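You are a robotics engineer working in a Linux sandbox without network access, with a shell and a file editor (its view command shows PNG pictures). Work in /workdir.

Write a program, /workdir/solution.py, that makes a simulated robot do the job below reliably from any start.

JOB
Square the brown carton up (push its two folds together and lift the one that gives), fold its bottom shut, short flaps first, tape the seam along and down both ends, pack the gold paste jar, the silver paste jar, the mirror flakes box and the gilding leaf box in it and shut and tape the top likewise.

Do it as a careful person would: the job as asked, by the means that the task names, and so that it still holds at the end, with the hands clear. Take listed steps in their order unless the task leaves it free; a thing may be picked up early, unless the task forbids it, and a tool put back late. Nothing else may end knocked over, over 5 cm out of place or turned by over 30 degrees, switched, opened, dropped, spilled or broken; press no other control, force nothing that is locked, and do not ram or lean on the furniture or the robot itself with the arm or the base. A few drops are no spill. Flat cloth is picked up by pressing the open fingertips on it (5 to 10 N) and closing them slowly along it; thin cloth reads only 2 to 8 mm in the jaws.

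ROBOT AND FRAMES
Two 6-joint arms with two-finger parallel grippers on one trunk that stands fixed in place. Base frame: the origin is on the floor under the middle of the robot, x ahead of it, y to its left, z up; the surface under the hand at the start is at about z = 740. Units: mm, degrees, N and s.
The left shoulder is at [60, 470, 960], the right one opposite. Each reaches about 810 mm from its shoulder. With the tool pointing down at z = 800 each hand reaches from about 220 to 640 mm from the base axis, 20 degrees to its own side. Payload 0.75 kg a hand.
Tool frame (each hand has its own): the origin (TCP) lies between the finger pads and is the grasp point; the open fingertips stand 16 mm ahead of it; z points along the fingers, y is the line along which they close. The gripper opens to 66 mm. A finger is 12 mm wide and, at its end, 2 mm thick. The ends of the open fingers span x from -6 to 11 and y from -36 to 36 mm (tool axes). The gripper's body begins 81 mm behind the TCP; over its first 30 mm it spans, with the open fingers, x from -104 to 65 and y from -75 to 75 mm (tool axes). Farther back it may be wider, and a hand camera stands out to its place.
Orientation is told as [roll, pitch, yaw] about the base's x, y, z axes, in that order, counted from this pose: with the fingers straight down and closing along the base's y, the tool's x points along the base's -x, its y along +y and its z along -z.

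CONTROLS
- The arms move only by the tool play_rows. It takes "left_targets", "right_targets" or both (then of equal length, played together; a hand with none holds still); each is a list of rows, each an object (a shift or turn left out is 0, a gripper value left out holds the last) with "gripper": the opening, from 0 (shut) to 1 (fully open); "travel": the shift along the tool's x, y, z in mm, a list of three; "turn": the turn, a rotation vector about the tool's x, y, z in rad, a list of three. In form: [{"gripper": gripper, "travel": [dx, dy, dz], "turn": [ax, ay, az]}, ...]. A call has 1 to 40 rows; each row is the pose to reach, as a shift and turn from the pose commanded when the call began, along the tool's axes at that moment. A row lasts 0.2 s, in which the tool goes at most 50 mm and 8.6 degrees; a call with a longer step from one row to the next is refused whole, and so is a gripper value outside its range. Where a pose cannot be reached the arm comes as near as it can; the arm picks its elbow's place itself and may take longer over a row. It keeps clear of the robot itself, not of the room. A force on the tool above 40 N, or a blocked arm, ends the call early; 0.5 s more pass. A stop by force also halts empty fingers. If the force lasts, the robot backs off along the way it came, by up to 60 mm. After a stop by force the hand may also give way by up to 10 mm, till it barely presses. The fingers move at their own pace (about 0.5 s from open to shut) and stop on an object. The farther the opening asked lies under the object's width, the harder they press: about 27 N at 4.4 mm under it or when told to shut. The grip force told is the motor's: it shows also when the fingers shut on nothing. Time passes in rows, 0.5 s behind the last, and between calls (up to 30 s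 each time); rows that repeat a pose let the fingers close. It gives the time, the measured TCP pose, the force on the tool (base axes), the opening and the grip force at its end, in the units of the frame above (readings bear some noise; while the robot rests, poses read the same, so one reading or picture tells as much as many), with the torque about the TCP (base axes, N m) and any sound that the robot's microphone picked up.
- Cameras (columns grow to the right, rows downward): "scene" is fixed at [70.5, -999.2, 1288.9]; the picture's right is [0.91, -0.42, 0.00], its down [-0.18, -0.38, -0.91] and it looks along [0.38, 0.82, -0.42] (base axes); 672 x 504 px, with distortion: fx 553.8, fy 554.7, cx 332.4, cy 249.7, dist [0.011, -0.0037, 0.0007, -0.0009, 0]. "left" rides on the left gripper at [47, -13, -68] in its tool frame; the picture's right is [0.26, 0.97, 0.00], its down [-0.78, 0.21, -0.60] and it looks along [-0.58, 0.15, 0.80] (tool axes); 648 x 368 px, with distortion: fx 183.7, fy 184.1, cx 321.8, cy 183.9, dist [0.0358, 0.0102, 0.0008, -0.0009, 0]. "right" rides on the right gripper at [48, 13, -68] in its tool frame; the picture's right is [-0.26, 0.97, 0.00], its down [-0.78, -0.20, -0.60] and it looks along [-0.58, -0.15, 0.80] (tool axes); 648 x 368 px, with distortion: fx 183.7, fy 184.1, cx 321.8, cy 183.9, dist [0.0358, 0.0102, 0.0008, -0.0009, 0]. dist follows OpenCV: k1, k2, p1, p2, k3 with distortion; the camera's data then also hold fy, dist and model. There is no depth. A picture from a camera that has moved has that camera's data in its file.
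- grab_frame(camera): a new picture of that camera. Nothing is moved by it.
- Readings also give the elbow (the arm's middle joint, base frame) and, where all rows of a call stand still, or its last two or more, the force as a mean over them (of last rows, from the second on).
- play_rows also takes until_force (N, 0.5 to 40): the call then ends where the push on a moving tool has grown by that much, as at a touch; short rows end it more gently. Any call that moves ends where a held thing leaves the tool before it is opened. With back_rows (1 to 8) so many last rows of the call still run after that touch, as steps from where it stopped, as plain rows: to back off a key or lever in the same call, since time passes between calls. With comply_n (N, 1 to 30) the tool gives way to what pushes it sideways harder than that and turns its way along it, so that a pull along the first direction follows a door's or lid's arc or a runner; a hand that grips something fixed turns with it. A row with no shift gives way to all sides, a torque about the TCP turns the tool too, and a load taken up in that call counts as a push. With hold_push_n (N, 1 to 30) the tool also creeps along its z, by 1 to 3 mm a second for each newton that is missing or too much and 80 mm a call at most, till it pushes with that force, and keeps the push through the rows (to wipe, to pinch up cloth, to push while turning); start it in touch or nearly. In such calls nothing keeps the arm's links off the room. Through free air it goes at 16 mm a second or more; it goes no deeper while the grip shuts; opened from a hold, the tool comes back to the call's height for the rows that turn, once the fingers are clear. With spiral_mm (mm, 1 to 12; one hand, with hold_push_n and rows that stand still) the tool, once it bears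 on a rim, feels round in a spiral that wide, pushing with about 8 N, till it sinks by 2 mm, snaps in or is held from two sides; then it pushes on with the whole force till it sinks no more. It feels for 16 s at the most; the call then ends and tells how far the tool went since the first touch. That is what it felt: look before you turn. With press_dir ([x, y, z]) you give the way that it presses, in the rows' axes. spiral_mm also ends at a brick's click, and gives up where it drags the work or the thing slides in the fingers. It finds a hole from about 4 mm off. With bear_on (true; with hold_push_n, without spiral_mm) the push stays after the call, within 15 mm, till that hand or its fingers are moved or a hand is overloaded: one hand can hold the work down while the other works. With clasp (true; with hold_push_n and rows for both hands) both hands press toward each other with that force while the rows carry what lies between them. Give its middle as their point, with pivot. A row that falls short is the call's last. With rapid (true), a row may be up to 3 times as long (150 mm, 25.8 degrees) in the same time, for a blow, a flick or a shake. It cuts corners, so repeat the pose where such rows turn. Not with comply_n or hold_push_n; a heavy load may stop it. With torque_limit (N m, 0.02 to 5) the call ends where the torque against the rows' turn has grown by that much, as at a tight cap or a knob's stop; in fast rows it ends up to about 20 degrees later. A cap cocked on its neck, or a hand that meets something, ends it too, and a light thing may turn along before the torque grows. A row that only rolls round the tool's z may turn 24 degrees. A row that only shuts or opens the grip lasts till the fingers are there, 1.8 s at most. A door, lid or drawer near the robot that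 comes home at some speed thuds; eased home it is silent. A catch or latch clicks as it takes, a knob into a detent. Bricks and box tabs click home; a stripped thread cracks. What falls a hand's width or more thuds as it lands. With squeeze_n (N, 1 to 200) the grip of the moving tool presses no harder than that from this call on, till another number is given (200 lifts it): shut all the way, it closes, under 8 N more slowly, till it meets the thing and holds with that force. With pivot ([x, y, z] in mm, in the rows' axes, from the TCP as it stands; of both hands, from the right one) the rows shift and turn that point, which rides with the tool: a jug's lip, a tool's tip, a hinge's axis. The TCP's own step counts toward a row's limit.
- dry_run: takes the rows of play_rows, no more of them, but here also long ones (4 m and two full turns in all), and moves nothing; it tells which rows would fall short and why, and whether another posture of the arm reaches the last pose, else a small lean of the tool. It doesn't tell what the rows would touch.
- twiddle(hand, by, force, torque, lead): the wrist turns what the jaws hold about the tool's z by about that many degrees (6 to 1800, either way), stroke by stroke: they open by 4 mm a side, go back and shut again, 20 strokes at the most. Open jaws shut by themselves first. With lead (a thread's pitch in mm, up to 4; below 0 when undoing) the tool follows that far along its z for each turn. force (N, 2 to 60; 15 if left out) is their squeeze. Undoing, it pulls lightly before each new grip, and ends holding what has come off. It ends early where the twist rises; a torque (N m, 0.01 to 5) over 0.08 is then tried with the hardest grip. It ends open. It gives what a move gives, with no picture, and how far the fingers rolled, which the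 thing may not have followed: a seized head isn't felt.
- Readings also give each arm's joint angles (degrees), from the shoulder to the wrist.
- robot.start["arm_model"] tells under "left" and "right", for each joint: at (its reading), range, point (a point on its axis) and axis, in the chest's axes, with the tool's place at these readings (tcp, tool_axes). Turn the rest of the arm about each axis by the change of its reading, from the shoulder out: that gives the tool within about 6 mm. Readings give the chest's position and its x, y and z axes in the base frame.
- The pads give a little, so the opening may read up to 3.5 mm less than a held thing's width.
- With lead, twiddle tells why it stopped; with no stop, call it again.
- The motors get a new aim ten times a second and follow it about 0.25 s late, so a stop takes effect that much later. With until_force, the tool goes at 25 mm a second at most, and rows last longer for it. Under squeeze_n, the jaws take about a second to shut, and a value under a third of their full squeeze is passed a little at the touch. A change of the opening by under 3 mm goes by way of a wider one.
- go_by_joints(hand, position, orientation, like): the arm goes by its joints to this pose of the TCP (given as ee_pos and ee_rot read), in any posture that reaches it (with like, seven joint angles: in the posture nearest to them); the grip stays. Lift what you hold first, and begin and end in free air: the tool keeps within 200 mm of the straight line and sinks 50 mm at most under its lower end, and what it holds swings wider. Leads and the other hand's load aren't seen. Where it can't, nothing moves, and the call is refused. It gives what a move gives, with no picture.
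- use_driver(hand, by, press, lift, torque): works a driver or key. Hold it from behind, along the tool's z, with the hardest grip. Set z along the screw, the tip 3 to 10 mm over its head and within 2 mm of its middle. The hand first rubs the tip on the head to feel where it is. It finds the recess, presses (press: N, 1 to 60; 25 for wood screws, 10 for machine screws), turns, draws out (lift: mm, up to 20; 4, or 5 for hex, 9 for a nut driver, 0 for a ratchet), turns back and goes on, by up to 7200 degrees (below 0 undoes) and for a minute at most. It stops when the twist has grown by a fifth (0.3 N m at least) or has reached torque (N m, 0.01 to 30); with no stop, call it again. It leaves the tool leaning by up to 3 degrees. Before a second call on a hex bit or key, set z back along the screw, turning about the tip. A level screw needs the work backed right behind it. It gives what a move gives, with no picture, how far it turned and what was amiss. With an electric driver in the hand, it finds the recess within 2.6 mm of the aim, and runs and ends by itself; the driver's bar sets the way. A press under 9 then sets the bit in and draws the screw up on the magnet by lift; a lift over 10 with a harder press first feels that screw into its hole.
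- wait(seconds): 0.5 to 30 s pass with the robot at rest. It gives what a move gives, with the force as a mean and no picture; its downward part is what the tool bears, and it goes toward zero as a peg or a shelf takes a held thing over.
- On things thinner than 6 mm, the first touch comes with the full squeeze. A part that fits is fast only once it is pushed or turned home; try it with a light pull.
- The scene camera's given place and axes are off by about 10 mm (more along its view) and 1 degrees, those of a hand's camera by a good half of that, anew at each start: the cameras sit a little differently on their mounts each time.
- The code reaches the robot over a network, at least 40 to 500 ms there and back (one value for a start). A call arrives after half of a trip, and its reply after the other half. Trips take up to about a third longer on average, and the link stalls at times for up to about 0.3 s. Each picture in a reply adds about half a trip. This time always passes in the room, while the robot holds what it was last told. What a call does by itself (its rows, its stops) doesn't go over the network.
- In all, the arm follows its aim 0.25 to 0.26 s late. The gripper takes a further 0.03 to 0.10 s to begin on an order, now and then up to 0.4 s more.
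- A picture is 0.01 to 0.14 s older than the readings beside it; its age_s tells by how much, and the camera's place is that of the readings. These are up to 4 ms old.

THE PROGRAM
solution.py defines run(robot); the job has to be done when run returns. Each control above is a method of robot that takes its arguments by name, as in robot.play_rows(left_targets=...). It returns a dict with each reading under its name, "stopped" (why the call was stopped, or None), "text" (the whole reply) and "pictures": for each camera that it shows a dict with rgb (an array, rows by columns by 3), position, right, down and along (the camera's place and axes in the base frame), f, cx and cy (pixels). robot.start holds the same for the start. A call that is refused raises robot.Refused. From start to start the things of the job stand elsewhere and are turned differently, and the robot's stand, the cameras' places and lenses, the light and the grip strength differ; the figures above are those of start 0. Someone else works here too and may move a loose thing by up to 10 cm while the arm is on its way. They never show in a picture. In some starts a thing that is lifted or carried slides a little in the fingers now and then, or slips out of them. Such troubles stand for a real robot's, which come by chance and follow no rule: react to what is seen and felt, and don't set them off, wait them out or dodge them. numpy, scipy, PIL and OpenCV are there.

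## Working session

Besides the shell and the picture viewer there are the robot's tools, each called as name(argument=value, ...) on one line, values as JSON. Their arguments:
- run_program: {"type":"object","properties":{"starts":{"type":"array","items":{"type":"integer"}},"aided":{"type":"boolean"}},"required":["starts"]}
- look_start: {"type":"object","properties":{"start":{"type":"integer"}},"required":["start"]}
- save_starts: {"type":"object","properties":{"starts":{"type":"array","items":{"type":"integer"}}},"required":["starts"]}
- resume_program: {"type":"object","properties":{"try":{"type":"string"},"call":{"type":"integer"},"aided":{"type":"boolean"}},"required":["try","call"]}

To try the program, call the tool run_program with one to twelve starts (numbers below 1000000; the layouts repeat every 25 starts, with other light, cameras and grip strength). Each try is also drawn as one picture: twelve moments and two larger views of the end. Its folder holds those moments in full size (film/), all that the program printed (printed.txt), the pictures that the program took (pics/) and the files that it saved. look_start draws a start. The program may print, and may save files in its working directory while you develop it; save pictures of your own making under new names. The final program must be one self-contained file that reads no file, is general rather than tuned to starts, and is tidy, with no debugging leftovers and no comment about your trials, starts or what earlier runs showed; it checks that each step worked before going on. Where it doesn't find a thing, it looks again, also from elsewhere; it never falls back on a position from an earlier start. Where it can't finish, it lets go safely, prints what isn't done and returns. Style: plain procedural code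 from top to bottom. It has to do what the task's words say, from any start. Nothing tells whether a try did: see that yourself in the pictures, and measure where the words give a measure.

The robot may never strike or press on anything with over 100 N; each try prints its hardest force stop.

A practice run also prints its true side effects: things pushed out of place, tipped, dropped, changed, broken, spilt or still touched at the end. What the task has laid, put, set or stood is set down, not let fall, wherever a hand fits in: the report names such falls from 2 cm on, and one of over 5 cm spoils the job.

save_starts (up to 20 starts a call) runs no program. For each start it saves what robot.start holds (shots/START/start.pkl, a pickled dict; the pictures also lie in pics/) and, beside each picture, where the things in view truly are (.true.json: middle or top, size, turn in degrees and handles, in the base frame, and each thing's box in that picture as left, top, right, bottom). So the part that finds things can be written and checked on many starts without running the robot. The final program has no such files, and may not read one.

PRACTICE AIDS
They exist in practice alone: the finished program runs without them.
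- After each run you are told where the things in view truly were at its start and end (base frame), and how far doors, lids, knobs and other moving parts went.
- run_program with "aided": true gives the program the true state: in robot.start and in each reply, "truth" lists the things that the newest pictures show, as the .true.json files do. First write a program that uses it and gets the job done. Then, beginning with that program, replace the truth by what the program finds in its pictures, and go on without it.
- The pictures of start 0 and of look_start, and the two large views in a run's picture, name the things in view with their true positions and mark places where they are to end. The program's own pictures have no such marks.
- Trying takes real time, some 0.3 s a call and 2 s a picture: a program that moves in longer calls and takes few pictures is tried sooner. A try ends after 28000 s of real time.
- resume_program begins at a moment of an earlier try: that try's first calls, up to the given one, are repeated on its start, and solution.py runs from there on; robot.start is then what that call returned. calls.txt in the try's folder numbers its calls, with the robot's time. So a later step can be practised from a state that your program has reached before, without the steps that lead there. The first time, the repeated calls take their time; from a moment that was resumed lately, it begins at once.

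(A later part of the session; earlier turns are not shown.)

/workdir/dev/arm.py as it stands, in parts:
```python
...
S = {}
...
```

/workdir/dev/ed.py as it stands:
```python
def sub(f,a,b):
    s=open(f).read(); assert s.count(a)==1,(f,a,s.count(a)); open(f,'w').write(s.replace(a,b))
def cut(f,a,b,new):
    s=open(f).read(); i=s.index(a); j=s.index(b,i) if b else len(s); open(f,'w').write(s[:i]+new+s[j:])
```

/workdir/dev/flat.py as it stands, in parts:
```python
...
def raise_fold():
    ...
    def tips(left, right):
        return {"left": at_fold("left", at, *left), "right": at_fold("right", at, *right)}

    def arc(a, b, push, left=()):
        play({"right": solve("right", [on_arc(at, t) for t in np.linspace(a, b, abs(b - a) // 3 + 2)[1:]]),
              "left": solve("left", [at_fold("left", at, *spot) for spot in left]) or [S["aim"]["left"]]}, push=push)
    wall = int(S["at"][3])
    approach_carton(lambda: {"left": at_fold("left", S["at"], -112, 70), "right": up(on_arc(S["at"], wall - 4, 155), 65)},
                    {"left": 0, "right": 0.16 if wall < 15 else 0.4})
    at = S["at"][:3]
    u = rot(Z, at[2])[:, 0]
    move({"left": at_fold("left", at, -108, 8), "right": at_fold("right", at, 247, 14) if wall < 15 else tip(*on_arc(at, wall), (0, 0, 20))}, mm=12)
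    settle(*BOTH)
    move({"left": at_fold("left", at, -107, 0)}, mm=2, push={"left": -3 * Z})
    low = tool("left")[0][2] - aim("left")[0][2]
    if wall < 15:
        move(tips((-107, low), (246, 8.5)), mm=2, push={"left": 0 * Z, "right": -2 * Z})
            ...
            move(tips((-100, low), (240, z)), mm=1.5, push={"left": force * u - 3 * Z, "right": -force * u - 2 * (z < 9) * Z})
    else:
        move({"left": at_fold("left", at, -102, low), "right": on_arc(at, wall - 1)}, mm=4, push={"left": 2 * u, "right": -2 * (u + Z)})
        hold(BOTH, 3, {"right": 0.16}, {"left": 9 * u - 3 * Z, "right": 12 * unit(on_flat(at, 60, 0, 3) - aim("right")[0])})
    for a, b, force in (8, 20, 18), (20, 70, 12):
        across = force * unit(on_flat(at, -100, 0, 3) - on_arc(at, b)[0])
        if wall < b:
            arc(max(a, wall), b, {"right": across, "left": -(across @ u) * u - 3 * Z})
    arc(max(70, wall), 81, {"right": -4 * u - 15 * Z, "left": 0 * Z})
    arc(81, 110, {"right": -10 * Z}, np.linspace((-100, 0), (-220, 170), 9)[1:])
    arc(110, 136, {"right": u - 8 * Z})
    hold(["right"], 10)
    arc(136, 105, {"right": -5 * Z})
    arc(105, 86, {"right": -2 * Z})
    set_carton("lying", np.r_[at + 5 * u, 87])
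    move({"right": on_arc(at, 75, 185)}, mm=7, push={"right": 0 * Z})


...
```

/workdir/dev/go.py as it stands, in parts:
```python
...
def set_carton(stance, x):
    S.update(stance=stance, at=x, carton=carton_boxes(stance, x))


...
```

```bash
cd /workdir/dev; python3 - <<'E'
exec(open('ed.py').read())
s=open('flat.py').read()
s=s.replace("wall < 15","wall < 6")
open('flat.py','w').write(s)
sub('flat.py','''{"right": -4 * u - 15 * Z, "left": 0 * Z})
    arc(81, 110, {"right": -10 * Z}, np.linspace((-100, 0), (-220, 170), 9)[1:])''','''{"right": -4 * u - 17 * Z, "left": 0 * Z})
    arc(81, 110, {"right": -12 * Z}, [(-107, 0), *np.linspace((-115, 1), (-220, 170), 8)])''')
sub('flat.py','''    set_carton("lying", np.r_[at + 5 * u, 87])
''','''    set_carton("lying", np.r_[at + 5 * u, 87])
    S["maybe"] = [("lying", np.r_[at - far * u, 38]) for far in (60, 115, 165)]
''')
E
grep -v JOINTS ../runs/060_start133/out.txt | grep -E '==|mir|TROUB|sil|gol|gil' | cut -c1-150 | head -90; cat h.py
```

```text
== #2 2s look the table over C[405 -260 -90 2 6 0] B:0,-0,0,0 T:0,,0,0 
  #27 gol >survey:933 [437 65 -15] moved[0 0 0] sh0.68 err[1 1 0]
  #27 mir >survey:933 [540 43 158] moved[0 0 0] sh0.70 err[1 1 -1]
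  #27 gil >survey:933 [599 -98 106] moved[0 0 0] sh0.81 err[1 0 0]
  #27 sil >survey:933 [328 90 -19] moved[0 0 0] sh0.56 err[0 1 0]
== #27 43s square the carton up C[409 -263 -90 2 6 0] B:0,-0,0,0 T:0,,0,0 
  #29 gil slid>put_>take>find:945 [599 -96 106] moved[-1 2 0] sh0.65 err[0 2 0]
  #31 gil slid>put_>take>find:945 [600 -95 106] moved[1 1 0] sh0.60 err[2 3 0]
  #41 gil slid>put_>find:945 [600 -279 25] moved[0 1 5] sh0.45 err[1 1 1]
  #43 gol slid>put_>take>find:945 [438 66 -20] moved[0 1 -6] sh0.79 err[1 2 0]
  #47 gol slid>put_>take>find:945 [437 67 -19] moved[0 1 1] sh0.68 err[1 3 0]
  #58 gol slid>put_>find:945 [579 -201 29] moved[-1 -1 1] sh0.60 err[2 1 0]
  #60 sil slid>put_>take>find:945 [327 90 -21] moved[0 0 -2] sh0.74 err[0 1 0]
  #62 sil slid>put_>take>find:945 [328 90 -15] moved[0 0 6] sh0.74 err[0 1 0]
  #71 sil slid>put_>find:945 [581 -380 15] moved[1 0 5] sh0.33 err[2 1 0]
== #115 217s stand it bottom up C[422 -178 -91 88 74 0] B:0,0,0,0 T:0,-0,0,0 
== #131 250s fold the bottom shut C[379 -28 -19 93 116 0] B:0,0,0,0 T:0,-0,1,-1 
== #197 358s tape the bottom C[392 -38 -15 90 116 0] B:91,91,52,52 T:0,-0,1,-0 
TROUBLE Trouble('the tape gun has slid in the fingers') [('tape_seam', 1774), ('take_gun', 1666), ('g', 1999), ('check_gun', 1628)]
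== #222 401s tape the bottom C[392 -38 -15 90 116 0] B:91,91,52,52 T:,-0,1,-0 
== #296 548s turn it over C[392 -39 -15 90 116 0] B:,91,90,90 T:,-0,0,1 
== #317 592s open the top C[377 -33 -19 90 47 0] B:90,90,90,90 T:-0,-0,1,-0 
== #330 615s pack the gold paste jar C[373 -37 -18 90 47 0] B:90,,90,90 T:-0,-0,-54,-57 
  #332 gol pack>take>find:945 [579 -201 28] moved[0 0 -1] sh0.58 err[2 1 0]
  #334 gol pack>take>find:945 [579 -201 15] moved[0 0 -13] sh0.51 err[2 2 0]
== #357 658s pack the silver paste jar C[373 -37 -18 90 47 0] B:90,,90,90 T:-0,-0,-54,-57 gol[74 37 -68]t0
  #359 sil pack>take>find:945 [581 -381 23] moved[-1 -1 8] sh0.35 err[1 0 0]
  #361 sil pack>take>find:945 [568 -382 26] moved[-13 -2 3] sh0.26 err[-12 -1 0]
  #364 sil pack>take>find:945 [580 -380 30] moved[-1 0 7] sh0.37 err[0 1 0]
  #364 sil pack>take>find:952 [580 -381 10] moved[0 0 0] sh0.38 err[0 0 0]
  #366 sil pack>take>find:945 [582 -381 6] moved[2 1 -4] sh0.33 err[2 1 0]
  #368 sil pack>take>find:945 [568 -385 9] moved[-14 -5 3] sh0.16 err[-12 -4 0]
  #371 sil pack>take>find:945 [579 -380 -3] moved[-2 0 -9] sh0.42 err[0 1 0]
  #371 sil pack>take>find:952 [579 -381 -6] moved[0 0 0] sh0.47 err[-1 0 0]
  #373 sil pack>take>find:945 [582 -380 -15] moved[3 0 -9] sh0.26 err[2 1 0]
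  #375 sil pack>take>find:945 [566 -386 -32] moved[-13 -5 -27] sh0.19 err[-14 -5 0]
  #378 sil pack>take>find:945 [579 -381 -5] moved[1 0 1] sh0.40 err[0 0 0]
  #378 sil pack>take>find:952 [580 -381 -7] moved[0 0 0] sh0.39 err[0 0 0]
  #380 sil pack>take>find:945 [581 -381 -12] moved[1 0 -5] sh0.33 err[2 1 0]
  #382 sil pack>take>find:945 [567 -384 -18] moved[-14 -3 -6] sh0.26 err[-12 -3 0]
  #385 sil pack>take>find:945 [579 -381 -1] moved[-2 0 11] sh0.41 err[0 0 0]
  #385 sil pack>take>find:952 [579 -381 5] moved[0 0 0] sh0.43 err[-1 0 0]
  #387 sil pack>take>find:945 [582 -380 -16] moved[3 0 -20] sh0.28 err[2 1 0]
  #389 sil pack>take>find:945 [566 -387 5] moved[-13 -6 0] sh0.19 err[-14 -6 0]
  #392 sil pack>take>find:945 [580 -380 12] moved[1 0 7] sh0.40 err[0 1 0]
  #392 sil pack>take>find:952 [580 -381 21] moved[0 0 0] sh0.41 err[0 1 0]
  #394 sil pack>take>find:945 [581 -380 21] moved[2 0 1] sh0.30 err[1 1 0]
  #396 sil pack>take>find:945 [567 -385 16] moved[-14 -4 -5] sh0.21 err[-12 -4 0]
  #399 sil pack>take>find:945 [580 -381 33] moved[-1 0 11] sh0.43 err[0 0 0]
  #399 sil pack>take>find:952 [580 -381 8] moved[0 0 0] sh0.40 err[0 0 0]
TROUBLE Trouble("I didn't get hold of the silver paste jar") [('pack', 1844), ('take_item', 1084)]
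== #405 725s pack the silver paste jar C[373 -37 -18 90 47 0] B:90,,90,90 T:-0,-0,-54,-57 gol[74 37 -68]t0
  #407 sil pack>take>find:945 [569 -384 13] moved[-11 -3 5] sh0.30 err[-11 -3 0]
  #409 sil pack>take>find:945 [567 -384 12] moved[-13 -3 3] sh0.21 err[-13 -2 0]
  #412 sil pack>take>find:945 [581 -380 3] moved[1 1 -6] sh0.40 err[1 1 0]
  #412 sil pack>take>find:952 [580 -381 40] moved[0 0 0] sh0.38 err[0 0 0]
  #414 sil pack>take>find:945 [581 -380 49] moved[2 1 9] sh0.33 err[2 1 0]
  #416 sil pack>take>find:945 [567 -384 36] moved[-14 -4 -13] sh0.26 err[-12 -3 0]
  #419 sil pack>take>find:945 [580 -381 56] moved[-2 -1 6] sh0.38 err[0 0 0]
  #419 sil pack>take>find:952 [580 -380 4] moved[0 0 0] sh0.41 err[1 1 0]
  #421 sil pack>take>find:945 [581 -381 7] moved[1 0 3] sh0.37 err[2 1 0]
  #423 sil pack>take>find:945 [567 -385 16] moved[-14 -4 9] sh0.21 err[-13 -4 0]
  #426 sil pack>take>find:945 [579 -381 27] moved[-3 0 21] sh0.40 err[-1 0 0]
  #426 sil pack>take>find:952 [578 -381 10] moved[0 0 0] sh0.44 err[-2 0 0]
  #428 sil pack>take>find:945 [582 -380 6] moved[4 0 -4] sh0.33 err[2 1 0]
  #430 sil pack>take>find:945 [568 -384 3] moved[-14 -3 -3] sh0.14 err[-12 -3 0]
  #433 sil pack>take>find:945 [579 -381 25] moved[-2 0 19] sh0.44 err[0 0 0]
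  #433 sil pack>take>find:952 [580 -380 -24] moved[0 0 0] sh0.41 err[0 1 0]
  #435 sil pack>take>find:945 [581 -380 -19] moved[2 0 4] sh0.40 err[2 1 0]
  #437 sil pack>take>find:945 [567 -386 -31] moved[-15 -6 -12] sh0.19 err[-13 -5 0]
  #440 sil pack>take>find:945 [579 -381 2] moved[-2 -1 22] sh0.43 err[-1 1 0]
  #440 sil pack>take>find:952 [579 -381 -3] moved[0 0 0] sh0.42 err[0 1 0]
  #442 sil pack>take>find:945 [582 -381 12] moved[2 0 16] sh0.30 err[2 0 0]
  #444 sil pack>take>find:945 [567 -385 4] moved[-15 -4 -8] sh0.23 err[-13 -4 0]
  #447 sil pack>take>find:945 [580 -381 32] moved[-1 -1 20] sh0.42 err[1 0 0]
  #447 sil pack>take>find:952 [580 -381 2] moved[0 0 0] sh0.37 err[1 0 0]
TROUBLE Trouble("I didn't get hold of the silver paste jar") [('pack', 1844), ('take_item', 1084)]
== #453 793s pack the silver paste jar C[373 -37 -18 90 47 0] B:90,,90,90 T:-0,-0,-54,-57 gol[74 37 -68]t0
  #455 sil pack>take>find:945 [581 -380 4] moved[1 1 2] sh0.33 err[2 1 0]
  #457 sil pack>take>find:945 [567 -385 7] moved[-14 -5 2] sh0.16 err[-13 -4 0]
  #460 sil pack>take>find:945 [579 -381 -8] moved[-2 0 -13] sh0.42 err[-1 1 0]
  #460 sil pack>take>find:952 [579 -381 -1] moved[0 0 0] sh0.41 err[-1 1 0]
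  #462 sil pack>take>find:945 [582 -380 -9] moved[3 0 -7] sh0.28 err[2 1 0]
  #464 sil pack>take>find:945 [567 -383 3] moved[-12 -3 4] sh0.16 err[-13 -2 0]
== #487 845s pack the mirror flakes box C[373 -37 -18 90 47 0] B:90,,90,90 T:-0,-0,-54,-57 gol[74 37 -68]t0 sil[72 -25 -68]t0
TROUBLE Trouble("I can't get at the mirror flakes box") [('pack', 1844), ('take_item', 1065), ('plan', 1830), ('bring_in_reach', 1131), ('drag', 1116)
== #493 857s pack the mirror flakes box C[373 -37 -18 90 47 0] B:90,,90,90 T:-0,-0,-54,-57 gol[74 37 -68]t0 sil[72 -25 -68]t0
TROUBLE Trouble("I can't get at the mirror flakes box") [('pack', 1844), ('take_item', 1065), ('plan', 1830), ('bring_in_reach', 1131), ('drag', 1116)
== #499 868s pack the mirror flakes box C[373 -37 -18 90 47 0] B:90,,90,90 T:-0,-0,-54,-57 gol[74 37 -68]t0 sil[72 -25 -68]t0
TROUBLE Trouble("I can't get at the mirror flakes box") [('pack', 1844), ('take_item', 1065), ('plan', 1830), ('bring_in_reach', 1131), ('drag', 1116)
import pickle,sys,glob
for f in 'arm cam room see go items flat box main'.split(): exec(compile(open(f'/workdir/dev/{f}.py').read(),f+'.py','exec'))
np.set_printoptions(precision=1, suppress=True, linewidth=200)
class R0: start={}
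begin(R0)
def fits(run):
    V={};out=[]
    with open(glob.glob(f'/workdir/runs/{run}/fits.pkl')[0],'rb') as f:
        while 1:
            try: k,d=pickle.load(f)
            except EOFError: break
            if k=='view': V[d['id']]=d
            else: d['kind']=k; d['views']=[V[i] for i in d['views']]; out.append(d)
    return out
def states(run): return pickle.load(open(glob.glob(f'/workdir/runs/{run}/states.pkl')[0],'rb'))
```

```bash
cd /workdir/dev; cat box.py
```

```text
FINGERS = np.array([(x * (5.5 + 22.5 * t) - 3.5 * t, y * (2 + 26 * t), -61 * t) for t in np.linspace(0, 1, 31) for x in (-1, 1) for y in (-1, 1)])


def rim(at=None):
    """The middle of the standing carton's upper rim, and its axes: x along the seam, away from the robot."""
    at = S["at"] if at is None else at
    return vec(at[0], at[1], TABLE + (161.8 if S["stance"] == "on its flaps" else 92.8)), rot(Z, at[2])


def on_flap(hinge, out, R, angle, radius, gap):
    """Shut fingers on the outside of a flap that is bent by angle, and the push that it takes there; in the rim's axes."""
    c, s = cs(angle)
    along, normal, points = Z * c - out * s, out * c + Z * s, FINGERS @ R.T
    lift = 1 + gap - (points @ normal)[points @ along + radius <= FLAP].min()
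    return tip(hinge + radius * along + lift * normal, R), -normal * ramp(angle, 10, 90)


def short_flap(hand, angle, gap=0):
    tilt = (2, np.interp(angle, [0, 90, 130], [-38, -30, -21]), 50) if hand == "left" else (26, -8, 67)
    return on_flap(vec(101.7 * SIDE[hand], 13 if hand == "left" else 42, -3.9), SIDE[hand] * X, slant(np.eye(3), *tilt), angle, 38 + gap, gap)


def long_flap(hand, angle, gap=0):
    u = np.interp(angle, [55, 70], [35, 20]) if hand == "right" else -20
    return on_flap(vec(u, -71.7 * SIDE[hand], 0), -SIDE[hand] * Y, slant(np.eye(3), 45 * SIDE[hand], -10, 90 * SIDE[hand]),
                   angle, np.interp(angle, [-40, -15, 55], [50, 62, 48]), gap)


def at_flaps(flap, hands, angle, gap=0, lift=0, aside=0):
    return {h: compose(rim(), nudge(flap(h, angle, gap)[0], vec(0, -SIDE[h] * aside, lift, 0, 0, 0))) for h in hands}


def fold(flap, hands, a, b, force=0, step=7):
    angles = np.linspace(a, b, abs(b - a) // step + 2)[1:]
    play({h: solve(h, [compose(rim(), flap(h, angle)[0]) for angle in angles]) for h in hands},
         push={h: force * rim()[1] @ flap(h, b)[1] for h in hands})


def pause(seconds):
    S["last"] = S["robot"].wait(seconds=seconds)


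def lift_off(hands, mm):
    move({h: up(aim(h), mm) for h in hands}, push={h: 0 * Z for h in hands})


def clasp(angle, at, gap=0, lift=0):
    """The open hands on the long walls of the carton, which is turned end over end by angle from standing bottom up."""
    T = rot(Y, angle)
    low = min((T @ vec(x, 0, z))[2] for x in (-104, 104) for z in (-92, 73.3))
    c, s = cs(np.interp(angle, [0, 180], [22, -37]))
    return {h: compose((vec(at[0], at[1], TABLE - low + lift), rot(Z, at[2])),
                       tip(-SIDE[h] * (73.4 + gap + 5.5 * abs(s)) * Y, T @ frame(vec(0, SIDE[h] * c, -s), -SIDE[h] * X))) for h in BOTH}


def squeeze(at, force):
    return {h: force * SIDE[h] * rot(Z, at[2])[:, 1] for h in BOTH}


def take_carton(hands, force):
    approach_carton(lambda: hands(S["at"], 40, 40), OPEN)
    move(hands(S["at"], 10))
    settle(*BOTH)
    move(hands(S["at"]), mm=3)
    hold(BOTH, 3, push=squeeze(S["at"], force))


def leave_carton(hands):
    move(hands(WORK, 20), mm=5, push=squeeze(WORK, 0))
    move(hands(WORK, 60, 130))
    find_carton()


def flanks(ways, at, gap=0, lift=0):
    """The open hands on the standing carton's long walls; a way is a place along the wall, a pitch and which side is up."""
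    def flank(out, u, pitch, side):
        c, s = cs(pitch)
        return tip(vec(u, out * (73.4 + gap + 5.5 * s), lift - 45), frame(vec(0, -out * c, -s), -out * side * X))
    return {h: compose(rim(at), flank(-SIDE[h], *way)) for h, way in ways.items()}


def can_slide(hand, way):
    places = [(S["at"], 40, 40), *[(at,) for at in np.linspace(S["at"][:3], WORK, 9)], (WORK, 30, 40), (WORK, 45, 85), (WORK, 60, 130)]
    path = trace(hand, [flanks({hand: way}, *place)[hand] for place in places])
    return bool(path) and ease(path) > 2 and min(clearance(hand, path, things("carton") + [STAND, TABLE_TOP]),
                                                 clearance(hand, path[1:2], S["carton"], first=12)) > 0


def bring_back():
    """Slide the standing carton to the work place if it has strayed."""
    force = 4 + 1.5 * len(S["packed"])
    for u in 0, 0, 40, -40:
        if np.linalg.norm(S["at"][:2] - WORK[:2]) < 20 and abs(S["at"][2] - WORK[2]) < 11:
            return
        make_room(WORK_ZONE + [zone(S["at"], -118, 118, 88)], [])
        ways = {h: next((way for way in product([u], (37, 22, 50, 62), (1, -1)) if can_slide(h, way)), None) for h in BOTH}
        if all(ways.values()):
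            take_carton(partial(flanks, ways), force)
            move(flanks(ways, WORK), mm=6, deg=2, push=squeeze(WORK, force))
            set_carton(S["stance"], np.r_[WORK, S["at"][3:]])
            leave_carton(partial(flanks, ways))


def raise_long():
    """Bring the splayed long flaps upright again, out of the hands' way."""
    angle = int(S["at"][6:].min())
    approach_carton(lambda: at_flaps(long_flap, BOTH, angle, 0, 70, 45), SHUT)
    move(at_flaps(long_flap, BOTH, angle, 0, 0, 45))
    move(at_flaps(long_flap, BOTH, angle), mm=8)
    fold(long_flap, BOTH, angle, 15)
    fold(long_flap, BOTH, 15, -30, 0, 12)
    lift_off(BOTH, 70)
    set_bends(0, -6)
    find_carton()


def fold_short():
    """Fold both short flaps well past level, since they spring back."""
    approach_carton(lambda: at_flaps(short_flap, BOTH, -8, 14, 15, 45), SHUT)
    move(at_flaps(short_flap, BOTH, -8, 4), mm=15)
    fold(short_flap, BOTH, -8, 80, 4)
    fold(short_flap, BOTH, 80, 130, 6)
    pause(3)
    fold(short_flap, BOTH, 130, 55, 0, 12)
    lift_off(BOTH, 65)
    set_bends(75, S["at"][6:].mean())
    find_carton()
    if S["at"][4:6].min() < 55:
        raise Trouble("the short flaps didn't fold")


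def crease_short(end):
    """In the empty carton: pinch a short flap toward its wall, so that it stays level by itself. The jaws open bit by
    bit as they rise, or the flap's spring would wedge the carton between them."""
    def pinch(z):
        return {"right": compose(rim(), tip(vec(90.4 * end, 46, z - 3.9), slant(np.eye(3), 29, 0, 90)))}
    approach_carton(lambda: {"left": REST["left"], **pinch(45)}, {"right": 0.7})
    settle("right", within=2.5)
    move(pinch(-40), mm=9)
    jaws("right", 0.39)
    pause(2)
    for z, opening in (-29, 0.54), (-16, 0.71), (-3, 0.88), (45, 1):
        move(pinch(z), mm=14, grip={"right": opening})


def hold_short_and_fold_long():
    """In the full carton: hold the short flaps down while the first long flap folds over them, then fold the second."""
    def holder(z):
        return {"left": compose(rim(), tip(vec(0, 25, z - 3.9), slant(np.eye(3), -8, 0, 90)))}
    approach_carton(lambda: {**at_flaps(long_flap, ["right"], -25, 10, 50), **holder(95)}, {"left": 1, "right": 0})
    move({**at_flaps(long_flap, ["right"], -25, 6), **holder(40)}, mm=20)
    settle("left")
    move(holder(-15), mm=5, push={"left": -3 * Z})
    fold(long_flap, ["right"], -25, 62, 5)
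    move(holder(30), mm=12, push={"left": 0 * Z})
    move(holder(95))
    fold(long_flap, ["right"], 62, 70, 5)
    set_carton(S["stance"], np.r_[S["at"][:4], 88, 88, 70, S["at"][7]])
    travel(at_flaps(long_flap, ["left"], -25, 16, 50), SHUT)
    move(at_flaps(long_flap, ["left"], -25, 12))
    fold(long_flap, ["left"], -25, 70, 4)


def shut_flaps():
    if S["at"][6:].min() < -25:
        raise_long()
    bring_back()
    still_open = S["at"][6:].max() < 30
    if still_open:
        fold_short()
    if still_open and S["packed"]:
        hold_short_and_fold_long()
    else:
        if still_open:
            for end in 1, -1:
                crease_short(end)
            set_bends(88, 0)
            find_carton()
        approach_carton(lambda: at_flaps(long_flap, BOTH, -12, 10, 50), SHUT)
        move(at_flaps(long_flap, BOTH, -12, 4), mm=20)
        fold(long_flap, BOTH, -12, 70, 5)
    fold(long_flap, BOTH, 70, 90, 11, 4)
    pause(5)
    proud = max(tool(h)[0][2] - aim(h)[0][2] for h in BOTH)
    fold(long_flap, BOTH, 90, 25, 0, 10)
    lift_off(BOTH, 50)
    set_bends(88, 45)
    find_carton()
    if proud > 10 or S["at"][6:].min() < 30:
        raise Trouble("the flaps didn't fold down")


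GUN_HOLD = tip(GUN_GRIP - 24 * Z, frame(vec(cs(39)[1], 0, -cs(39)[0]), -Y))
GUN_HELD = compose(inverse(GUN_HOLD), compose((GUN_GRIP - 24 * Z, rot(Y, 8)), (24 * Z - GUN_GRIP, np.eye(3))))


def gun_in_hand(shift, turn):
    """The gun's pose in the tool's frame, sagging under its weight, if it has slid and turned so much in the fingers."""
    R = rot(turn, 1)
    return compose(GUN_HELD, (GUN_GRIP + shift - R @ GUN_GRIP, R))


def check_gun(*cameras):
    """See how the gun sits in the fingers, from the roll, the roller and the tape between them."""
    def shape(x):
        G = compose(hand, gun_in_hand(x[:3], x[3:]))
        band = G[0] + np.array([(*end, z) for end in ((70, 51), (149, -43)) for z in (-24, 24)]) @ G[1].T
        return [gun_parts(G)[1], ("roll", drum(block(G, ROLLER, (11, 11, 24)))), ("roll", band), ("other", gun_parts(G)[0][1])]
    views, hand = [dict(view, held=dict.fromkeys(SIDE, NOTHING)) for view in look(*cameras)], tool("right")
    x, share = max((fit(shape, vec(0, 0, z, 0, 0, 0), vec(5, 2, 5, 2, 3, 3), views, 7) for z in (0, -28)), key=lambda f: f[1] + f[0][2] / 200)
    if share > 0.4:
        S["slid"], S["roller"] = x[:3] * X, (x[:3] + (rot(x[3:], 1) - np.eye(3)) @ (ROLLER - GUN_GRIP)) * (1, 0, 1)
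    if width("right") < 17 or share > 0.4 and np.linalg.norm(x[:3]) > 22:
        S["slid"] = x[:3]
        raise Trouble("the tape gun has slid in the fingers")


def gun_grasp(at):
    """The hand on the gun's handle; a little askew where the wrist needs it, which the jaws put right by turning the gun."""
    for skew in 0, 4, -4, 8, -8, 12, -12:
        pose = compose(gun_on_table(at), tip(GUN_GRIP - 24 * Z, rot(Z, skew) @ GUN_HOLD[1]))
        path = trace("right", [up(pose, z) for z in range(0, 61, 10)])
        if path and ease(path) > 4:
            return pose
    raise Trouble("I can't reach the tape gun")


def take_gun():
    for _ in range(4):
        before = S["gun"]
        travel({"right": up(gun_grasp(before), 62)}, {"right": 0.8})
        S["gun"] = find("tape gun", before, fit_gun, spot_gun, look("right"))
        pose = gun_grasp(S["gun"])
        if steps(aim("right"), up(pose, 62), 10, 6) < 1:
            break
    else:
        raise Trouble("I can't get at the tape gun")
    move({"right": up(pose, 48)})
    settle("right", within=3)
    move({"right": up(pose, 10)}, mm=15)
    settle("right")
    move({"right": pose}, mm=4)
    settle("right")
    if not 17 < jaws("right", 0) < 27:
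        jaws("right", 0.8)
        raise Trouble("I didn't get hold of the tape gun")
    S.setdefault("gun's place", S["gun"])
    S["holds"]["right"], S["slid"], S["roller"] = "gun", np.zeros(3), np.zeros(3)
    p, R = GUN_HELD
    S["load"]["right"], S["point"]["right"] = (0.45, p + 20 * R[:, 0]), p + R @ ROLLER
    S["held"]["right"] = np.array([np.r_[p + R @ vec(x, y, 0), r] for x, y, r in ((-135, -17, 22), (36, 8, 58), (125, -40, 36))])
    move({"right": up(pose, 50)}, mm=7)
    check_gun("right", "scene")


def put_gun_back():
    at = S["gun's place"]
    pose = nudge(gun_grasp(at), np.r_[2 * Z - rot(Z, at[2]) @ S["slid"], 0, 0, 0])
    if width("right") > 12:
        travel({"right": up(pose, 55)})
        move({"right": up(pose, 35)}, mm=8)
        S["load"]["right"] = 0.2, S["load"]["right"][1]
        move({"right": pose}, mm=5)
        S["gun"] = at
    S["load"]["right"], S["holds"]["right"], S["held"]["right"] = (0.0, np.zeros(3)), None, NOTHING
    S["point"]["right"] = np.zeros(3)
    jaws("right", 0.8)
    lift_off(["right"], 62)
    S["gun"] = find("tape gun", S["gun"], fit_gun, spot_gun, look("right"))


def roller_at(x, z, pitch, slack=0, aside=0):
    """The right hand's goal that puts the gun's roller at x along the seam and z over it. pitch is the gun's, and slack
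    is how far it has turned in the fingers under the push."""
    c, s = cs(pitch)
    R = rot(Z, -x / 60) @ np.column_stack([vec(-c, 0, s), vec(-s, 0, -c), -Y])
    gun = vec(x, -aside, z + BOARD) - R @ ROLLER, R
    return {"right": compose(rim(), compose(gun, inverse(gun_in_hand(S["roller"], slack * Z))))}


def heard(sound):
    return sound in str(S["last"].get("heard"))


def holding(spot, z):
    """The left hand's goal on the shut flaps: open across the seam, or shut beside it."""
    if spot == "across":
        return {"left": compose(rim(), tip(vec(-30, 0, z + BOARD), frame(vec(cs(50)[1], 0, -cs(50)[0]), Y), (9, 0, 16)))}
    return {"left": tip(rim()[0] + rim()[1] @ vec(0, 58, z + BOARD), frame(vec(0, -cs(62)[1], -cs(62)[0]), X), (9, 0, 16))}


def roll(x, z, pitch, slack, along=0, down=0, mm=5):
    """Roll on with this push, which the left hand meets. Tells whether tape was heard to take."""
    F = rim()[1]
    move({"left": aim("left"), **roller_at(x, z, pitch, slack)}, mm=mm, deg=3,
         push={"left": F @ vec(-0.7 * along, 0, -22), "right": F @ vec(along, 0, -down)})
    if heard("snap") and z > -10:
        raise Trouble("the tape tore off early")
    return heard("rip")


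def press_on_wall(x, heights, again, pitch):
    """Roll along an end wall. Unless tape is heard to take and, on a long stroke, to run on, press again harder or to a side."""
    end = np.sign(x)
    for aside, force in (0, 8), (0, 9.5), (11, 9), (-22, 9), (11, 11):
        S["roller"] = S["roller"] + aside * Z
        roll(x + 15 * end, heights[0], pitch + 5 * end, 0, mm=9)
        roll(x + 6 * end, heights[0], pitch + 5 * end, 0)
        rips = [roll(x, heights[0], pitch, 6 * end, -2 * end, mm=4)] + [roll(x, z, pitch, 6 * end, -force * end) for z in heights]
        if sum(rips) >= len(heights) - 1:
            return
        heights = again
    raise Trouble("the tape didn't stick to the carton's end")


def lay_tape():
    """The left hand holds the flaps down while the gun rolls up the far end, along the seam and down the near end, and cuts.
    The gun's side plate would catch on the near wall's edge, so the roller passes that at a distance."""
    approach_carton(lambda: {**holding("across", 85), **roller_at(90, 60, -108, aside=100)}, {"left": 1})
    settle("left")
    move(holding("across", 2), mm=6, push={"left": -8 * Z})
    move(holding("across", -1), mm=1, push={"left": -22 * Z})
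    roll(95, 40, -108, 0, mm=15)
    check_gun(*BOTH)
    roll(128, 25, -108, 0, mm=12)
    press_on_wall(114, (-40, -24, -3), (-38, -24, -3), -103)
    roll(108, 16, -104, 5, -3, mm=3)
    roll(78, 16, -105, 2)
    roll(74, 11, -105, 2, down=10, mm=2)
    roll(38, 11, -105, 3, down=10)
    move(holding("across", 40), mm=10, push={"left": 0 * Z})
    set_bends(90, 90)
    travel(holding("beside", 35), {"left": 0})
    x, share = fit_carton(S["stance"], S["at"], look(*BOTH, "scene"))
    if share > 0.4 and steps(rim(x), rim(), 9, 5) > 1:
        set_carton(S["stance"], np.r_[x[:3], S["at"][3:]])
    move(holding("beside", -1), mm=4, push={"left": -22 * Z})
    S["roller"] = S["roller"] + 2 * Z
    if not roll(-76, 11, -105, 3, down=10, mm=6):
        raise Trouble("the tape didn't stick to the seam")
    roll(-86, 11, -140, 6, down=9, mm=10)
    roll(-96, 11, -140, 6, down=8)
    roll(-98, 14, -140, 0)
    roll(-128, 10, -145, 0)
    press_on_wall(-115, (-16, -26, -35), (-27, -33), -144)
    for pitch in -135, -128, -120, -112, -104:
        move(roller_at(-116 - 0.3 * max(0, pitch + 132), -31, pitch, -6), mm=10, deg=3, push={"right": 6 * rim()[1][:, 0]})
        if heard("snap"):
            break
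    else:
        raise Trouble("the tape wasn't cut")
    move({"left": aim("left"), **roller_at(-145, -33, -125, -3)}, mm=8, push={"left": -10 * Z, "right": 0 * Z})
    move(roller_at(-140, 60, -100))
    lift_off(["left"], 40)
    travel({"left": REST["left"]})


def tape_seam():
    if S.get("taped") != S["stance"]:
        bring_back()
        take_gun()
        lay_tape()
        S["taped"] = S["stance"]
        put_gun_back()
    find_carton()
    if S["at"][6:].min() < 72:
        S["taped"] = None
        raise Trouble("the tape doesn't hold the flaps")
    if steps(gun_on_table(S["gun"]), gun_on_table(S["gun's place"]), 30, 20) > 1:
        take_gun()
        put_gun_back()


def turn_over():
    """Clasp the long walls between the open hands and turn the carton end over end onto its taped bottom."""
    def turned(angle):
        place = start[:2] + (WORK[:2] - start[:2]) * ramp(angle, 0, 120)
        return clasp(angle, np.r_[place, np.interp(angle, [0, 70, 140, 180], [start[2], -8, -8, WORK[2]])], 0, 42)
    if S["stance"] == "upright":
        return
    take_carton(partial(clasp, 0), 12)
    start, end = S["at"], np.r_[WORK, 90, 0, 0, 0, 0]
    S["maybe"] = [("upright", end), ("on its flaps", start)]
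    move(turned(0), mm=5)
    play({h: solve(h, [turned(a)[h] for a in range(0, 181, 4)]) for h in BOTH}, push=squeeze(WORK, 12))
    move(clasp(180, WORK), mm=3)
    set_carton("upright", end)
    leave_carton(partial(clasp, 180))
    if S["stance"] != "upright":
        raise Trouble("the carton didn't turn over")


def splay():
    """Bend the long top flaps outward, so that the hands get in."""
    def flaps(angle, lift=0):
        c, s = cs(angle)
        return {h: compose(rim(), tip(vec(0, -SIDE[h] * (70 + 48 * s), 48 * c + lift), slant(np.eye(3), 15 * SIDE[h], 0, 0), (3.5, 33 * SIDE[h], 16)))
                for h in BOTH}
    if S["at"][6:].min() > -25:
        bring_back()
    approach_carton(lambda: flaps(-25, 60), OPEN)
    move(flaps(-25), mm=15)
    play({h: solve(h, [flaps(a)[h] for a in range(-19, 101, 7)]) for h in BOTH})
    pause(2)
    play({h: solve(h, [flaps(a)[h] for a in range(88, 39, -12)]) for h in BOTH})
    lift_off(BOTH, 90)
    set_bends(0, -54)
    find_carton()
    if S["at"][6:].max() > -35:
        raise Trouble("the top flaps don't stay open")


def pack(name):
    """Set an item in the middle of the carton and push it to its end: the heavy jars side by side at the far end, since
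    the near one may overhang the table, and the boxes before them."""
    def plan():
        bring_in_reach(name)
        if not any(grasps(name, S["items"][name], things(name), True)) and parking(name, WORK_ZONE, []):
            put_aside(name, WORK_ZONE, [])
        for upright in True, False:
            for way in grasps(name, S["items"][name], things(name), upright):
                return way, None
        raise Trouble(f"I can't get at the {name}")

    def inside(u, z):
        hand, w, lean = S["packed"][name]
        return {hand: compose((rim()[0] * (1, 1, 0), rim()[1]), tip(vec(u, w * (z < 100), TABLE + ITEMS[name][2] - 9 + z),
                                                                    slant(np.eye(3), SIDE[hand] * (lean if z < 100 else 18), 0, 90 * SIDE[hand])))}
    end = 1 if "jar" in name else -int(name != list(ITEMS)[-1])
    if name in S["items"]:
        hand, _ = take_item(name, plan)
        w, lean = (15, 14) if "box" in name else (36, 18)
        if "jar" in name and any(other != name and place[1] * SIDE[hand] > 0 for other, place in S["packed"].items()):
            w, lean = -21, np.interp(stretch(hand, rim()[0]), [575, 640], [0, 20])
        for more in 0, 3, 6, 9, 12:
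            S["packed"][name] = hand, w * SIDE[hand], lean + more
            path = trace(hand, [inside(u, 0)[hand] for u in (-19, 19)])
            if path and ease(path) > 2:
                break
        travel(inside(0, 165))
        settle(hand, within=3)
        move(inside(0, 25), mm=20)
        settle(hand, within=2.5)
        move(inside(19 * end, 22), mm=8)
        let_go(hand, inside(19 * end, 0)[hand])
        move(inside(19 * end, 28), mm=12)
    else:
        hand = S["packed"][name][0]
        travel({OTHER[hand]: REST[OTHER[hand]], **inside(0, 165)})
        move(inside(0, 30), mm=20)
    if end:
        move(inside(-18 * end, 28), mm=15, grip={hand: 0})
        move(inside(-18 * end, 0), mm=12)
        move(inside(18 * end, 0), mm=6)
        move(inside(3 * end, 0))
        for opening in 0.6, 0.8, 1, 0.5:
            jaws(hand, opening)
    move(inside(0, 30))
    move(inside(0, 165))
    find_carton()


STEPS = [("look the table over", survey), ("square the carton up", square_up), ("stand it bottom up", stand_up),
         ("fold the bottom shut", shut_flaps), ("tape the bottom", tape_seam), ("turn it over", turn_over), ("open the top", splay),
         *[("pack the " + name, partial(pack, name)) for name in ITEMS], ("fold the top shut", shut_flaps), ("tape the top", tape_seam)]
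```

```bash
cd /workdir/dev; cat see.py
```

```text
def ramp(x, a, b):
    return np.clip((x - a) / (b - a), 0, 1)


def likeness(view, name):
    """For each pixel, how much its colour is that of the named thing. A thing's name with "+" also takes its glare."""
    if "table" not in view:
        r, g, b = np.moveaxis(cv2.GaussianBlur(view["rgb"].astype(np.float32), (0, 0), 0.7), -1, 0)
        light = r + g + b + 30
        warm, green, burnt = (r - b) / light, (g - (r + b) / 2) / light, ramp(np.maximum(r, b), 240, 250)
        table = ramp(-warm, 0.02, 0.06) * np.maximum(ramp(np.abs(green), 0.035, 0.018), burnt)
        around = lambda a: cv2.blur(a * table, (61, 61)) / (cv2.blur(table, (61, 61)) + 0.01)
        paler = ramp(warm / np.minimum(around(warm), -0.02), 0.8, 0.55) * ramp(light / (around(light) + 1), 0.75, 0.95)
        view.update({"table": np.maximum(table, burnt * ramp(warm, 0.02, 0)),
                     "carton": ramp(warm, 0.01, 0.08) * ramp(green, -0.03, -0.012) * np.maximum(ramp(green - 0.08 * warm, 0.035, 0.02), burnt),
                     "handle": ramp(warm, 0.08, 0.2) * ramp(-green, 0.04, 0.09),
                     "roll": ramp(warm, 0.1, 0.24),
                     "gold paste jar": ramp(warm, 0.01, 0.08) * np.interp(green - 0.08 * warm, [-0.03, -0.01, 0.008, 0.025], [0, 0.55, 0.6, 1]),
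                     "silver paste jar": paler * ramp(warm, 0.06, 0.03) * ramp(np.abs(green), 0.022, 0.012),
                     "mirror flakes box": ramp(-warm, 0.02, 0.06) * ramp(green - 0.02 * burnt, 0.012, 0.03),
                     "gilding leaf box": ramp(-green, 0.02, 0.045) * ramp(warm, 0.1, 0.05), "glare": paler})
    if name not in view:
        view[name] = np.maximum(view[name[:-1]], view["glare"] * (1 - view["carton"] * ("gold" not in name)))
    return view[name]


def lookup(image, pixels):
    h, w = image.shape[:2]
    return image[np.clip(pixels[..., 1] + 0.5, 0, h - 1).astype(int), np.clip(pixels[..., 0] + 0.5, 0, w - 1).astype(int)]


def cone(eye, points):
    """The corners on a convex part's outline as seen from the eye, and the inward normals of the planes through them."""
    d = points - eye
    c = d @ frame(unit(d).mean(0), vec(0.6, 0.7, 0.3))
    ring = cv2.convexHull((c[:, :2] / np.maximum(c[:, 2:], 1)).astype(np.float32), returnPoints=False)[:, 0]
    return ring, unit(np.cross(d[ring], d[np.roll(ring, -1)]))


def in_sight(view, points, margin=0.04):
    """Which points are in the picture and not behind fingers or arms."""
    cam = camera(view)
    d = unit(points - cam[0])
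    seen = in_picture(view, project(view, points, cam)) & (d @ cam[1][:, 2] > 0.3)
    if view["name"] in SIDE:
        p, R = pose_at(view["name"], view["q"] + S["offset"][view["name"]])
        finger = np.array([(x, view["width"] / 2 + y, z) for xs, ys, z in (((-2, 9), (0, 2), 16), ((-28, 28), (3, 28), -45),
                                                                           ((-28, 0), (3, 28), -70)) for x in xs for y in ys])
        for side in -1, 1:
            seen &= (d @ cone(cam[0], p + (finger * (1, side, 1)) @ R.T)[1].T < -margin).any(-1)
    if "balls" not in view:
        balls = [arm_balls(h, q + S["offset"][h], opening, view.get("held")) for h, (q, opening) in view["arms"].items()]
        view["balls"] = [np.concatenate(b) for b in zip(*balls)]
    centres, radii = view["balls"][0] - cam[0], view["balls"][1] + 4
    ahead = np.clip(d @ centres.T, 0, np.linalg.norm(points - cam[0], axis=-1, keepdims=True))
    return seen & ((centres**2).sum(1) - 2 * ahead * (d @ centres.T) + ahead**2 > radii**2).all(-1)


def outline(view, parts):
    """Points on the parts' visible outline: their weights on the parts' corners, outward normals in the picture, and names."""
    cam, points = camera(view), np.vstack([p for _, p in parts])
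    cones = [cone(cam[0], p) for _, p in parts]
    firsts = np.cumsum([0] + [len(p) for _, p in parts])
    rows = []
    for k, (ring, normals) in enumerate(cones):
        i, j = firsts[k] + ring, firsts[k] + np.roll(ring, -1)
        run = np.r_[0, np.cumsum(np.linalg.norm(unit(points[i] - cam[0]) - unit(points[j] - cam[0]), axis=1))]
        step = max(4 / view["f"], run[-1] / 40)
        at = np.interp(np.arange(step / 2, run[-1], step), run, np.arange(len(run)))
        e = at.astype(int)
        rows.append(np.c_[i[e], j[e], at - e, -normals[e], 0 * e + k])
    rows = np.vstack(rows)
    (i, j), t, out, owner = rows[:, :2].T.astype(int), rows[:, 2], rows[:, 3:6], rows[:, 6].astype(int)
    weights = np.eye(len(points))[i] * (1 - t[:, None]) + np.eye(len(points))[j] * t[:, None]
    spots, names = weights @ points, np.array([n for n, _ in parts])[owner]
    keep, far = in_sight(view, spots), np.linalg.norm(spots - cam[0], axis=1)
    for (name, part), (_, normals) in zip(parts, cones):
        matters = (names == name) | (np.linalg.norm(part.mean(0) - cam[0]) < far)
        for px in 0.3, 2, 4:
            keep &= ~(matters & ((unit(spots - cam[0]) + out * px / view["f"]) @ normals.T > 0).all(1))
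    here = project(view, spots, cam)
    normal = unit((project(view, spots + 0.2 * unit(points[j] - points[i]), cam) - here)[:, ::-1] * (1, -1))
    keep &= names != "other"
    return weights[keep], normal[keep], names[keep]


def linearise(shape, x, views):
    """For each view: the outline's pixels, how they change with x, their normals and names."""
    lines = [outline(view, shape(x)) for view in views]
    pixels = []
    for dx in np.vstack([np.eye(len(x)) * 0.05, 0 * x]):
        points = np.vstack([p for _, p in shape(x + dx)])
        pixels.append([project(view, line[0] @ points) for view, line in zip(views, lines)])
    return [(p[-1], np.stack([(q - p[-1]) / 0.05 for q in p[:-1]], -1)) + line[1:] for p, line in zip(zip(*pixels), lines)]


def likeness_at(view, names, pixels):
    values = np.zeros(pixels.shape[:-1], np.float32)
    for name in set(names):
        values[names == name] = lookup(likeness(view, name), pixels[names == name])
    return values


def search(shape, x0, sigma, views, rounds=7, tries=400):
    """Coarse fit: draw values round x0 and home in on those that put the things' colours inside the outline only."""
    random, x, spread = np.random.default_rng(0), x0, np.diag(sigma**2.0)
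    for k in range(rounds):
        dx = random.multivariate_normal(0 * x0, spread, tries)
        score = -(((x + dx - x0) / sigma)**2).sum(1) / 2
        for view, (pixels, J, normals, names) in zip(views, linearise(shape, x, views)):
            moved = pixels[:, None] + np.swapaxes(J @ dx.T, 1, 2)
            for px in (4, 10) if k < rounds / 2 else (2, 5):
                score += (likeness_at(view, names, moved - px * normals[:, None])
                          * (1 - likeness_at(view, names, moved + px * normals[:, None]))).sum(0)
        best = dx[np.argsort(-score)[:tries // 14]]
        x, spread = x + best.mean(0), 0.75 * np.cov(best.T) + 0.25 * spread
    return x


def edge_offsets(view, pixels, normals, names, reach):
    """How far along its normal each outline point is from the edge in the picture, and whether one was found."""
    s = np.arange(-reach - 4, reach + 4.1, 0.5)
    line = pixels[:, None] + s[:, None] * normals[:, None]
    like = likeness_at(view, names, line)
    step = correlate1d(like, np.r_[[1] * 6, 0, 0, 0, [-1] * 6] / 6, axis=1, mode="nearest")
    across = normals[:, None, ::-1] * (1, -1)
    colour = sum(cv2.remap(view["rgb"].astype(np.float32), (line + t * across).astype(np.float32), None, cv2.INTER_LINEAR) for t in (-1, 0, 1))
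    slope = np.linalg.norm(gaussian_filter1d(colour / 3, 1.2, axis=1, order=1), axis=2)
    slope_peak = (slope >= np.roll(slope, 1, 1)) & (slope >= np.roll(slope, -1, 1)) & (np.abs(s) <= reach)
    k = np.clip((slope_peak * np.sqrt(slope) * np.maximum(step, 0)**2 * np.exp(-(s / reach)**2)).argmax(1), 1, len(s) - 2)
    n = np.arange(len(k))
    a, b, c = slope[n, k - 1], slope[n, k], slope[n, k + 1]
    return s[k] + 0.25 * np.clip((c - a) / (2 * b - a - c + 1e-6), -1, 1), slope_peak[n, k] & (step[n, k] > 0.35)


def refine(shape, x, x0, sigma, views, reaches=(6, 3, 2.5)):
    """Fine fit to the edges in the pictures. Gives the values, and the share of the first thing's outline that was found;
    an edge is only missed where the table is behind it."""
    for reach in reaches:
        rows = []
        for view, (pixels, J, normals, names) in zip(views, linearise(shape, x, views)):
            if len(pixels):
                due = lookup(S["room"], cell_of(on_level(view, pixels, TABLE))) * (rays(view, pixels)[:, 2] < 0) > 10
                rows.append((np.einsum("ij,ijk->ik", normals, J), *edge_offsets(view, pixels, normals, names, reach), due, names))
        if not rows:
            return x, 0.0
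        A, miss, found, due, names = map(np.concatenate, zip(*rows))
        dx = 0 * x
        for scale in np.geomspace(reach / 2, 0.5, 6):
            w = found / (1 + ((miss - A @ dx) / scale)**2)
            dx = np.linalg.solve((A.T * w) @ A + np.diag(sigma**-2.0), (A.T * w) @ miss + (x0 - x) / sigma**2)
        x = x + dx
    own = names == shape(x)[0][0]
    good = own & found & (np.abs(miss - A @ dx) < 1.5)
    return x, good.sum() / ((good | own & due).sum() + 3)


def fit(shape, x0, sigma, views, rounds=4):
    return refine(shape, search(shape, x0, sigma, views, rounds, 50 * rounds), x0, 2 * sigma, views, (5, 3, 2.5))


ARM_SIGMA = vec(1, 1, 1, 3, 3, 3, 6, 6, 6, 0.7, 0.7, 0.7, 5, 5, 5, 1, 1, 1)


def set_arm(hand, x):
    R = rot(x[15:18], 1)
    S["offset"][hand], S["mount"][hand], S["base"][hand] = x[:6], x[6:12], (shoulder(hand) - R @ shoulder(hand) + x[12:15], R)


def carton_parts(boxes):
    return [("carton", corners(box)) for box in boxes]


def flat_boxes(at):
    return panels(lying(*at, 2.2), 2.2)


CELL = 5
GRID = np.stack(np.meshgrid(np.arange(150, 851.0, CELL), np.arange(-850, 501.0, CELL), [0], indexing="ij"), -1)[:, :, 0]


def cell_of(points):
    return (points[..., 1::-1] - GRID[0, 0, 1::-1]) / CELL


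def plan_view(views, name, z, cells=GRID):
    """The likeness on a level over the table, averaged over the views that see each cell; near, steep views count most."""
    total, count, points = 0, 0.02, cells + (TABLE + z) * Z
    for view in views:
        d = camera(view)[0] - points
        weight = in_sight(view, points) * np.maximum(unit(d)[..., 2], 0)**3
        total, count = total + weight * lookup(likeness(view, name), project(view, points)), count + weight
    return (total / count).astype(np.float32)


def matches(terms, yaws, bias=0, count=1):
    """The places and turns at which the stamps (functions of x and y) add up highest over their maps."""
    span = np.arange(-62, 63) * CELL
    x, y = np.meshgrid(span, span, indexing="ij")
    scores, found = [], []
    for yaw in yaws:
        c, s = cs(yaw)
        kernels = [(m, stamp(c * x + s * y, c * y - s * x).astype(np.float32)) for m, stamp in terms]
        scores.append(bias + sum(cv2.filter2D(m, -1, k / k.sum(), borderType=cv2.BORDER_CONSTANT) for m, k in kernels))
    score, turn = np.max(scores, 0), np.argmax(scores, 0)
    for _ in range(count):
        cell = np.unravel_index(score.argmax(), score.shape)
        found.append(vec(*GRID[cell][:2], yaws[turn[cell]]))
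        score[np.linalg.norm(GRID - GRID[cell], axis=-1) < 50] = -99
    return found


def oblong(x0, y0, a, b, rim=0):
    """A stamp: a rectangle, or the rim round it."""
    def inside(x, y):
        out = np.maximum(np.abs(x - x0) - a, np.abs(y - y0) - b)
        return (out > 5) & (out < 5 + rim) if rim else out < 0
    return inside


def spot_flat(views):
    brown, blue = plan_view(views, "carton", 8), plan_view(views, "table", 0)
    return matches([(brown - blue, oblong(70, 0, 170, 116)), (blue, oblong(70, 0, 170, 116, 35))], range(-180, 0, 6))[0]


def right_way_round(flat, views):
    """The flat's outline is the same after a half turn; the dark slots between its upper flaps are not."""
    ways = [flat, np.r_[flat[:2] + 140 * vec(*cs(flat[2])), wrap(flat[2] + 180)]]
    dark = [0, 0]
    for k, (x, y, yaw) in enumerate(ways):
        points = vec(x, y, TABLE + 10) + np.array([[(u, v, 0) for u in range(28, 53)] for v in (-100, -80, -60, 60, 80, 100)]) @ rot(Z, yaw).T
        for view in views:
            red = lookup(view["rgb"], project(view, points))[..., 0] + 9.0
            dark[k] += (in_sight(view, points).all(1) * (1 - red.min(1) / np.median(red, 1))).sum()
    return ways[int(np.argmax(dark))]


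def fit_item(name, at, views):
    """An item's place and turn from a guess, and the share of its outline that bears this out."""
    others = [("other", item_points(n, a)) for n, a in S["items"].items() if n != name]
    fits = []
    for colour in name + "+", name:
        fits.append(fit(lambda x: [(colour, item_points(name, x, "silver" in name))] + others, at, vec(12, 12, 14), views))
        if fits[-1][1] > 0.6:
            break
    return max(fits, key=lambda f: f[1])


def spot_item(name, views):
    a, b, high = ITEMS[name] / (2, 2, 1)
    own = plan_view(views, name, high if "silver" in name else 0.6 * high)
    taken = on_table(S["carton"]) + [item_box(n, at) for n, at in S["items"].items() if n != name]
    bias = -1.0 * ((S["room"] < 15) | (plan_gap(GRID, taken) < 15))
    if "clutter" in S:
        bias -= 3 * ramp(np.linalg.norm(GRID[..., :2] - S["items"][name][:2], axis=-1), 130, 500) + 0.5 * (S["clutter"] < 10)
    blue = plan_view(views, "table", high)
    terms = [(2 * np.sqrt(own) - blue, oblong(0, 0, a - 4, b - 4)), (2 * blue - own, oblong(0, 0, a, b, 20))]
    guesses = matches(terms, range(0, 180, 15 if "box" in name else 180), bias, 1 if "box" in name else 4)
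    if "box" in name:
        guesses = [guesses[0] + (0, 0, turn) for turn in (0, 45, 90, 135)]
    fits = [(at, share * (plan_gap(at, taken) > 12)) for at, share in (fit_item(name, guess, views) for guess in guesses)]
    return max(fits, key=lambda f: f[1] + lookup(np.sqrt(cv2.blur(own, (7, 7)) + 1e-6) + np.maximum(bias, -1) / 3, cell_of(f[0])))


def fit_gun(at, views):
    return fit(lambda x: gun_parts(gun_on_table(x)), at, vec(10, 10, 4), views)


def spot_gun(views):
    red = plan_view(views, "handle", 35)
    terms = [(2 * red, oblong(-88, -17, 65, 11)), (red, oblong(36, 8, 25, 25)), (plan_view(views, "roll", 35), oblong(36, 8, 45, 45))]
    return fit_gun(matches(terms, range(-180, 180, 8), -1.0 * (S["room"] < 50))[0], views)


def map_table(views):
    """For each cell, how far it is inside the table's edge."""
    blue = cv2.morphologyEx(np.uint8(plan_view(views, "table", 0) > 0.6), cv2.MORPH_OPEN, np.ones((3, 3)))
    _, labels, stats, _ = cv2.connectedComponentsWithStats(blue * np.uint8(GRID[..., 0] > 185))
    cells = np.argwhere((stats[labels, 4] > 500) & (labels > 0))[:, ::-1].astype(np.int32)
    return CELL * cv2.distanceTransform(cv2.fillConvexPoly(0 * blue, cv2.convexHull(cells), 1), cv2.DIST_L2, 5)


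def map_clutter(views, known):
    """For each cell, how far it is from whatever else stands on the table."""
    other = (plan_view(views, "table", 0) < 0.12) & (S["room"] > 15) & (plan_gap(GRID, known) > 15)
    return CELL * cv2.distanceTransform(1 - cv2.morphologyEx(np.uint8(other), cv2.MORPH_OPEN, np.ones((6, 6))), cv2.DIST_L2, 5).clip(0, 99)


def calibrate(views):
    """Find how the arms and cameras truly sit, and where the flat carton lies, from its outline in all views."""
    flat, S["room"] = spot_flat(views), map_table(views)
    arms = []
    for hand in SIDE:
        def one(x):
            set_arm(hand, x)
            return carton_parts(flat_boxes(x[18:]))
        own, x0, sigma = [v for v in views if v["name"] == hand], np.r_[np.zeros(18), flat], np.r_[ARM_SIGMA, 25, 25, 6]
        arms.append(refine(one, search(one, x0, sigma, own, 9), x0, sigma, own, (10, 6, 4))[0])

    def both(x):
        set_arm("left", x[:18])
        set_arm("right", x[18:36])
        return carton_parts(flat_boxes(x[36:]))
    x, sigma, near = np.r_[arms[0][:18], arms[1]], np.r_[ARM_SIGMA, ARM_SIGMA, 99, 99, 99], [v for v in views if v["name"] in SIDE]
    for reaches in (12, 6, 3), (5, 3, 2.5):
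        x[36:] = right_way_round(x[36:], near)
        x, share = refine(both, x, np.r_[np.zeros(36), x[36:]], sigma, near, reaches)

    def scene(seat):
        S["mount"]["scene"] = seat
        return carton_parts(flat_boxes(x[36:]))
    fit(scene, np.zeros(6), vec(8, 8, 8, 0.8, 0.8, 0.8), [v for v in views if v["name"] == "scene"], 7)
    return x[36:], share
```

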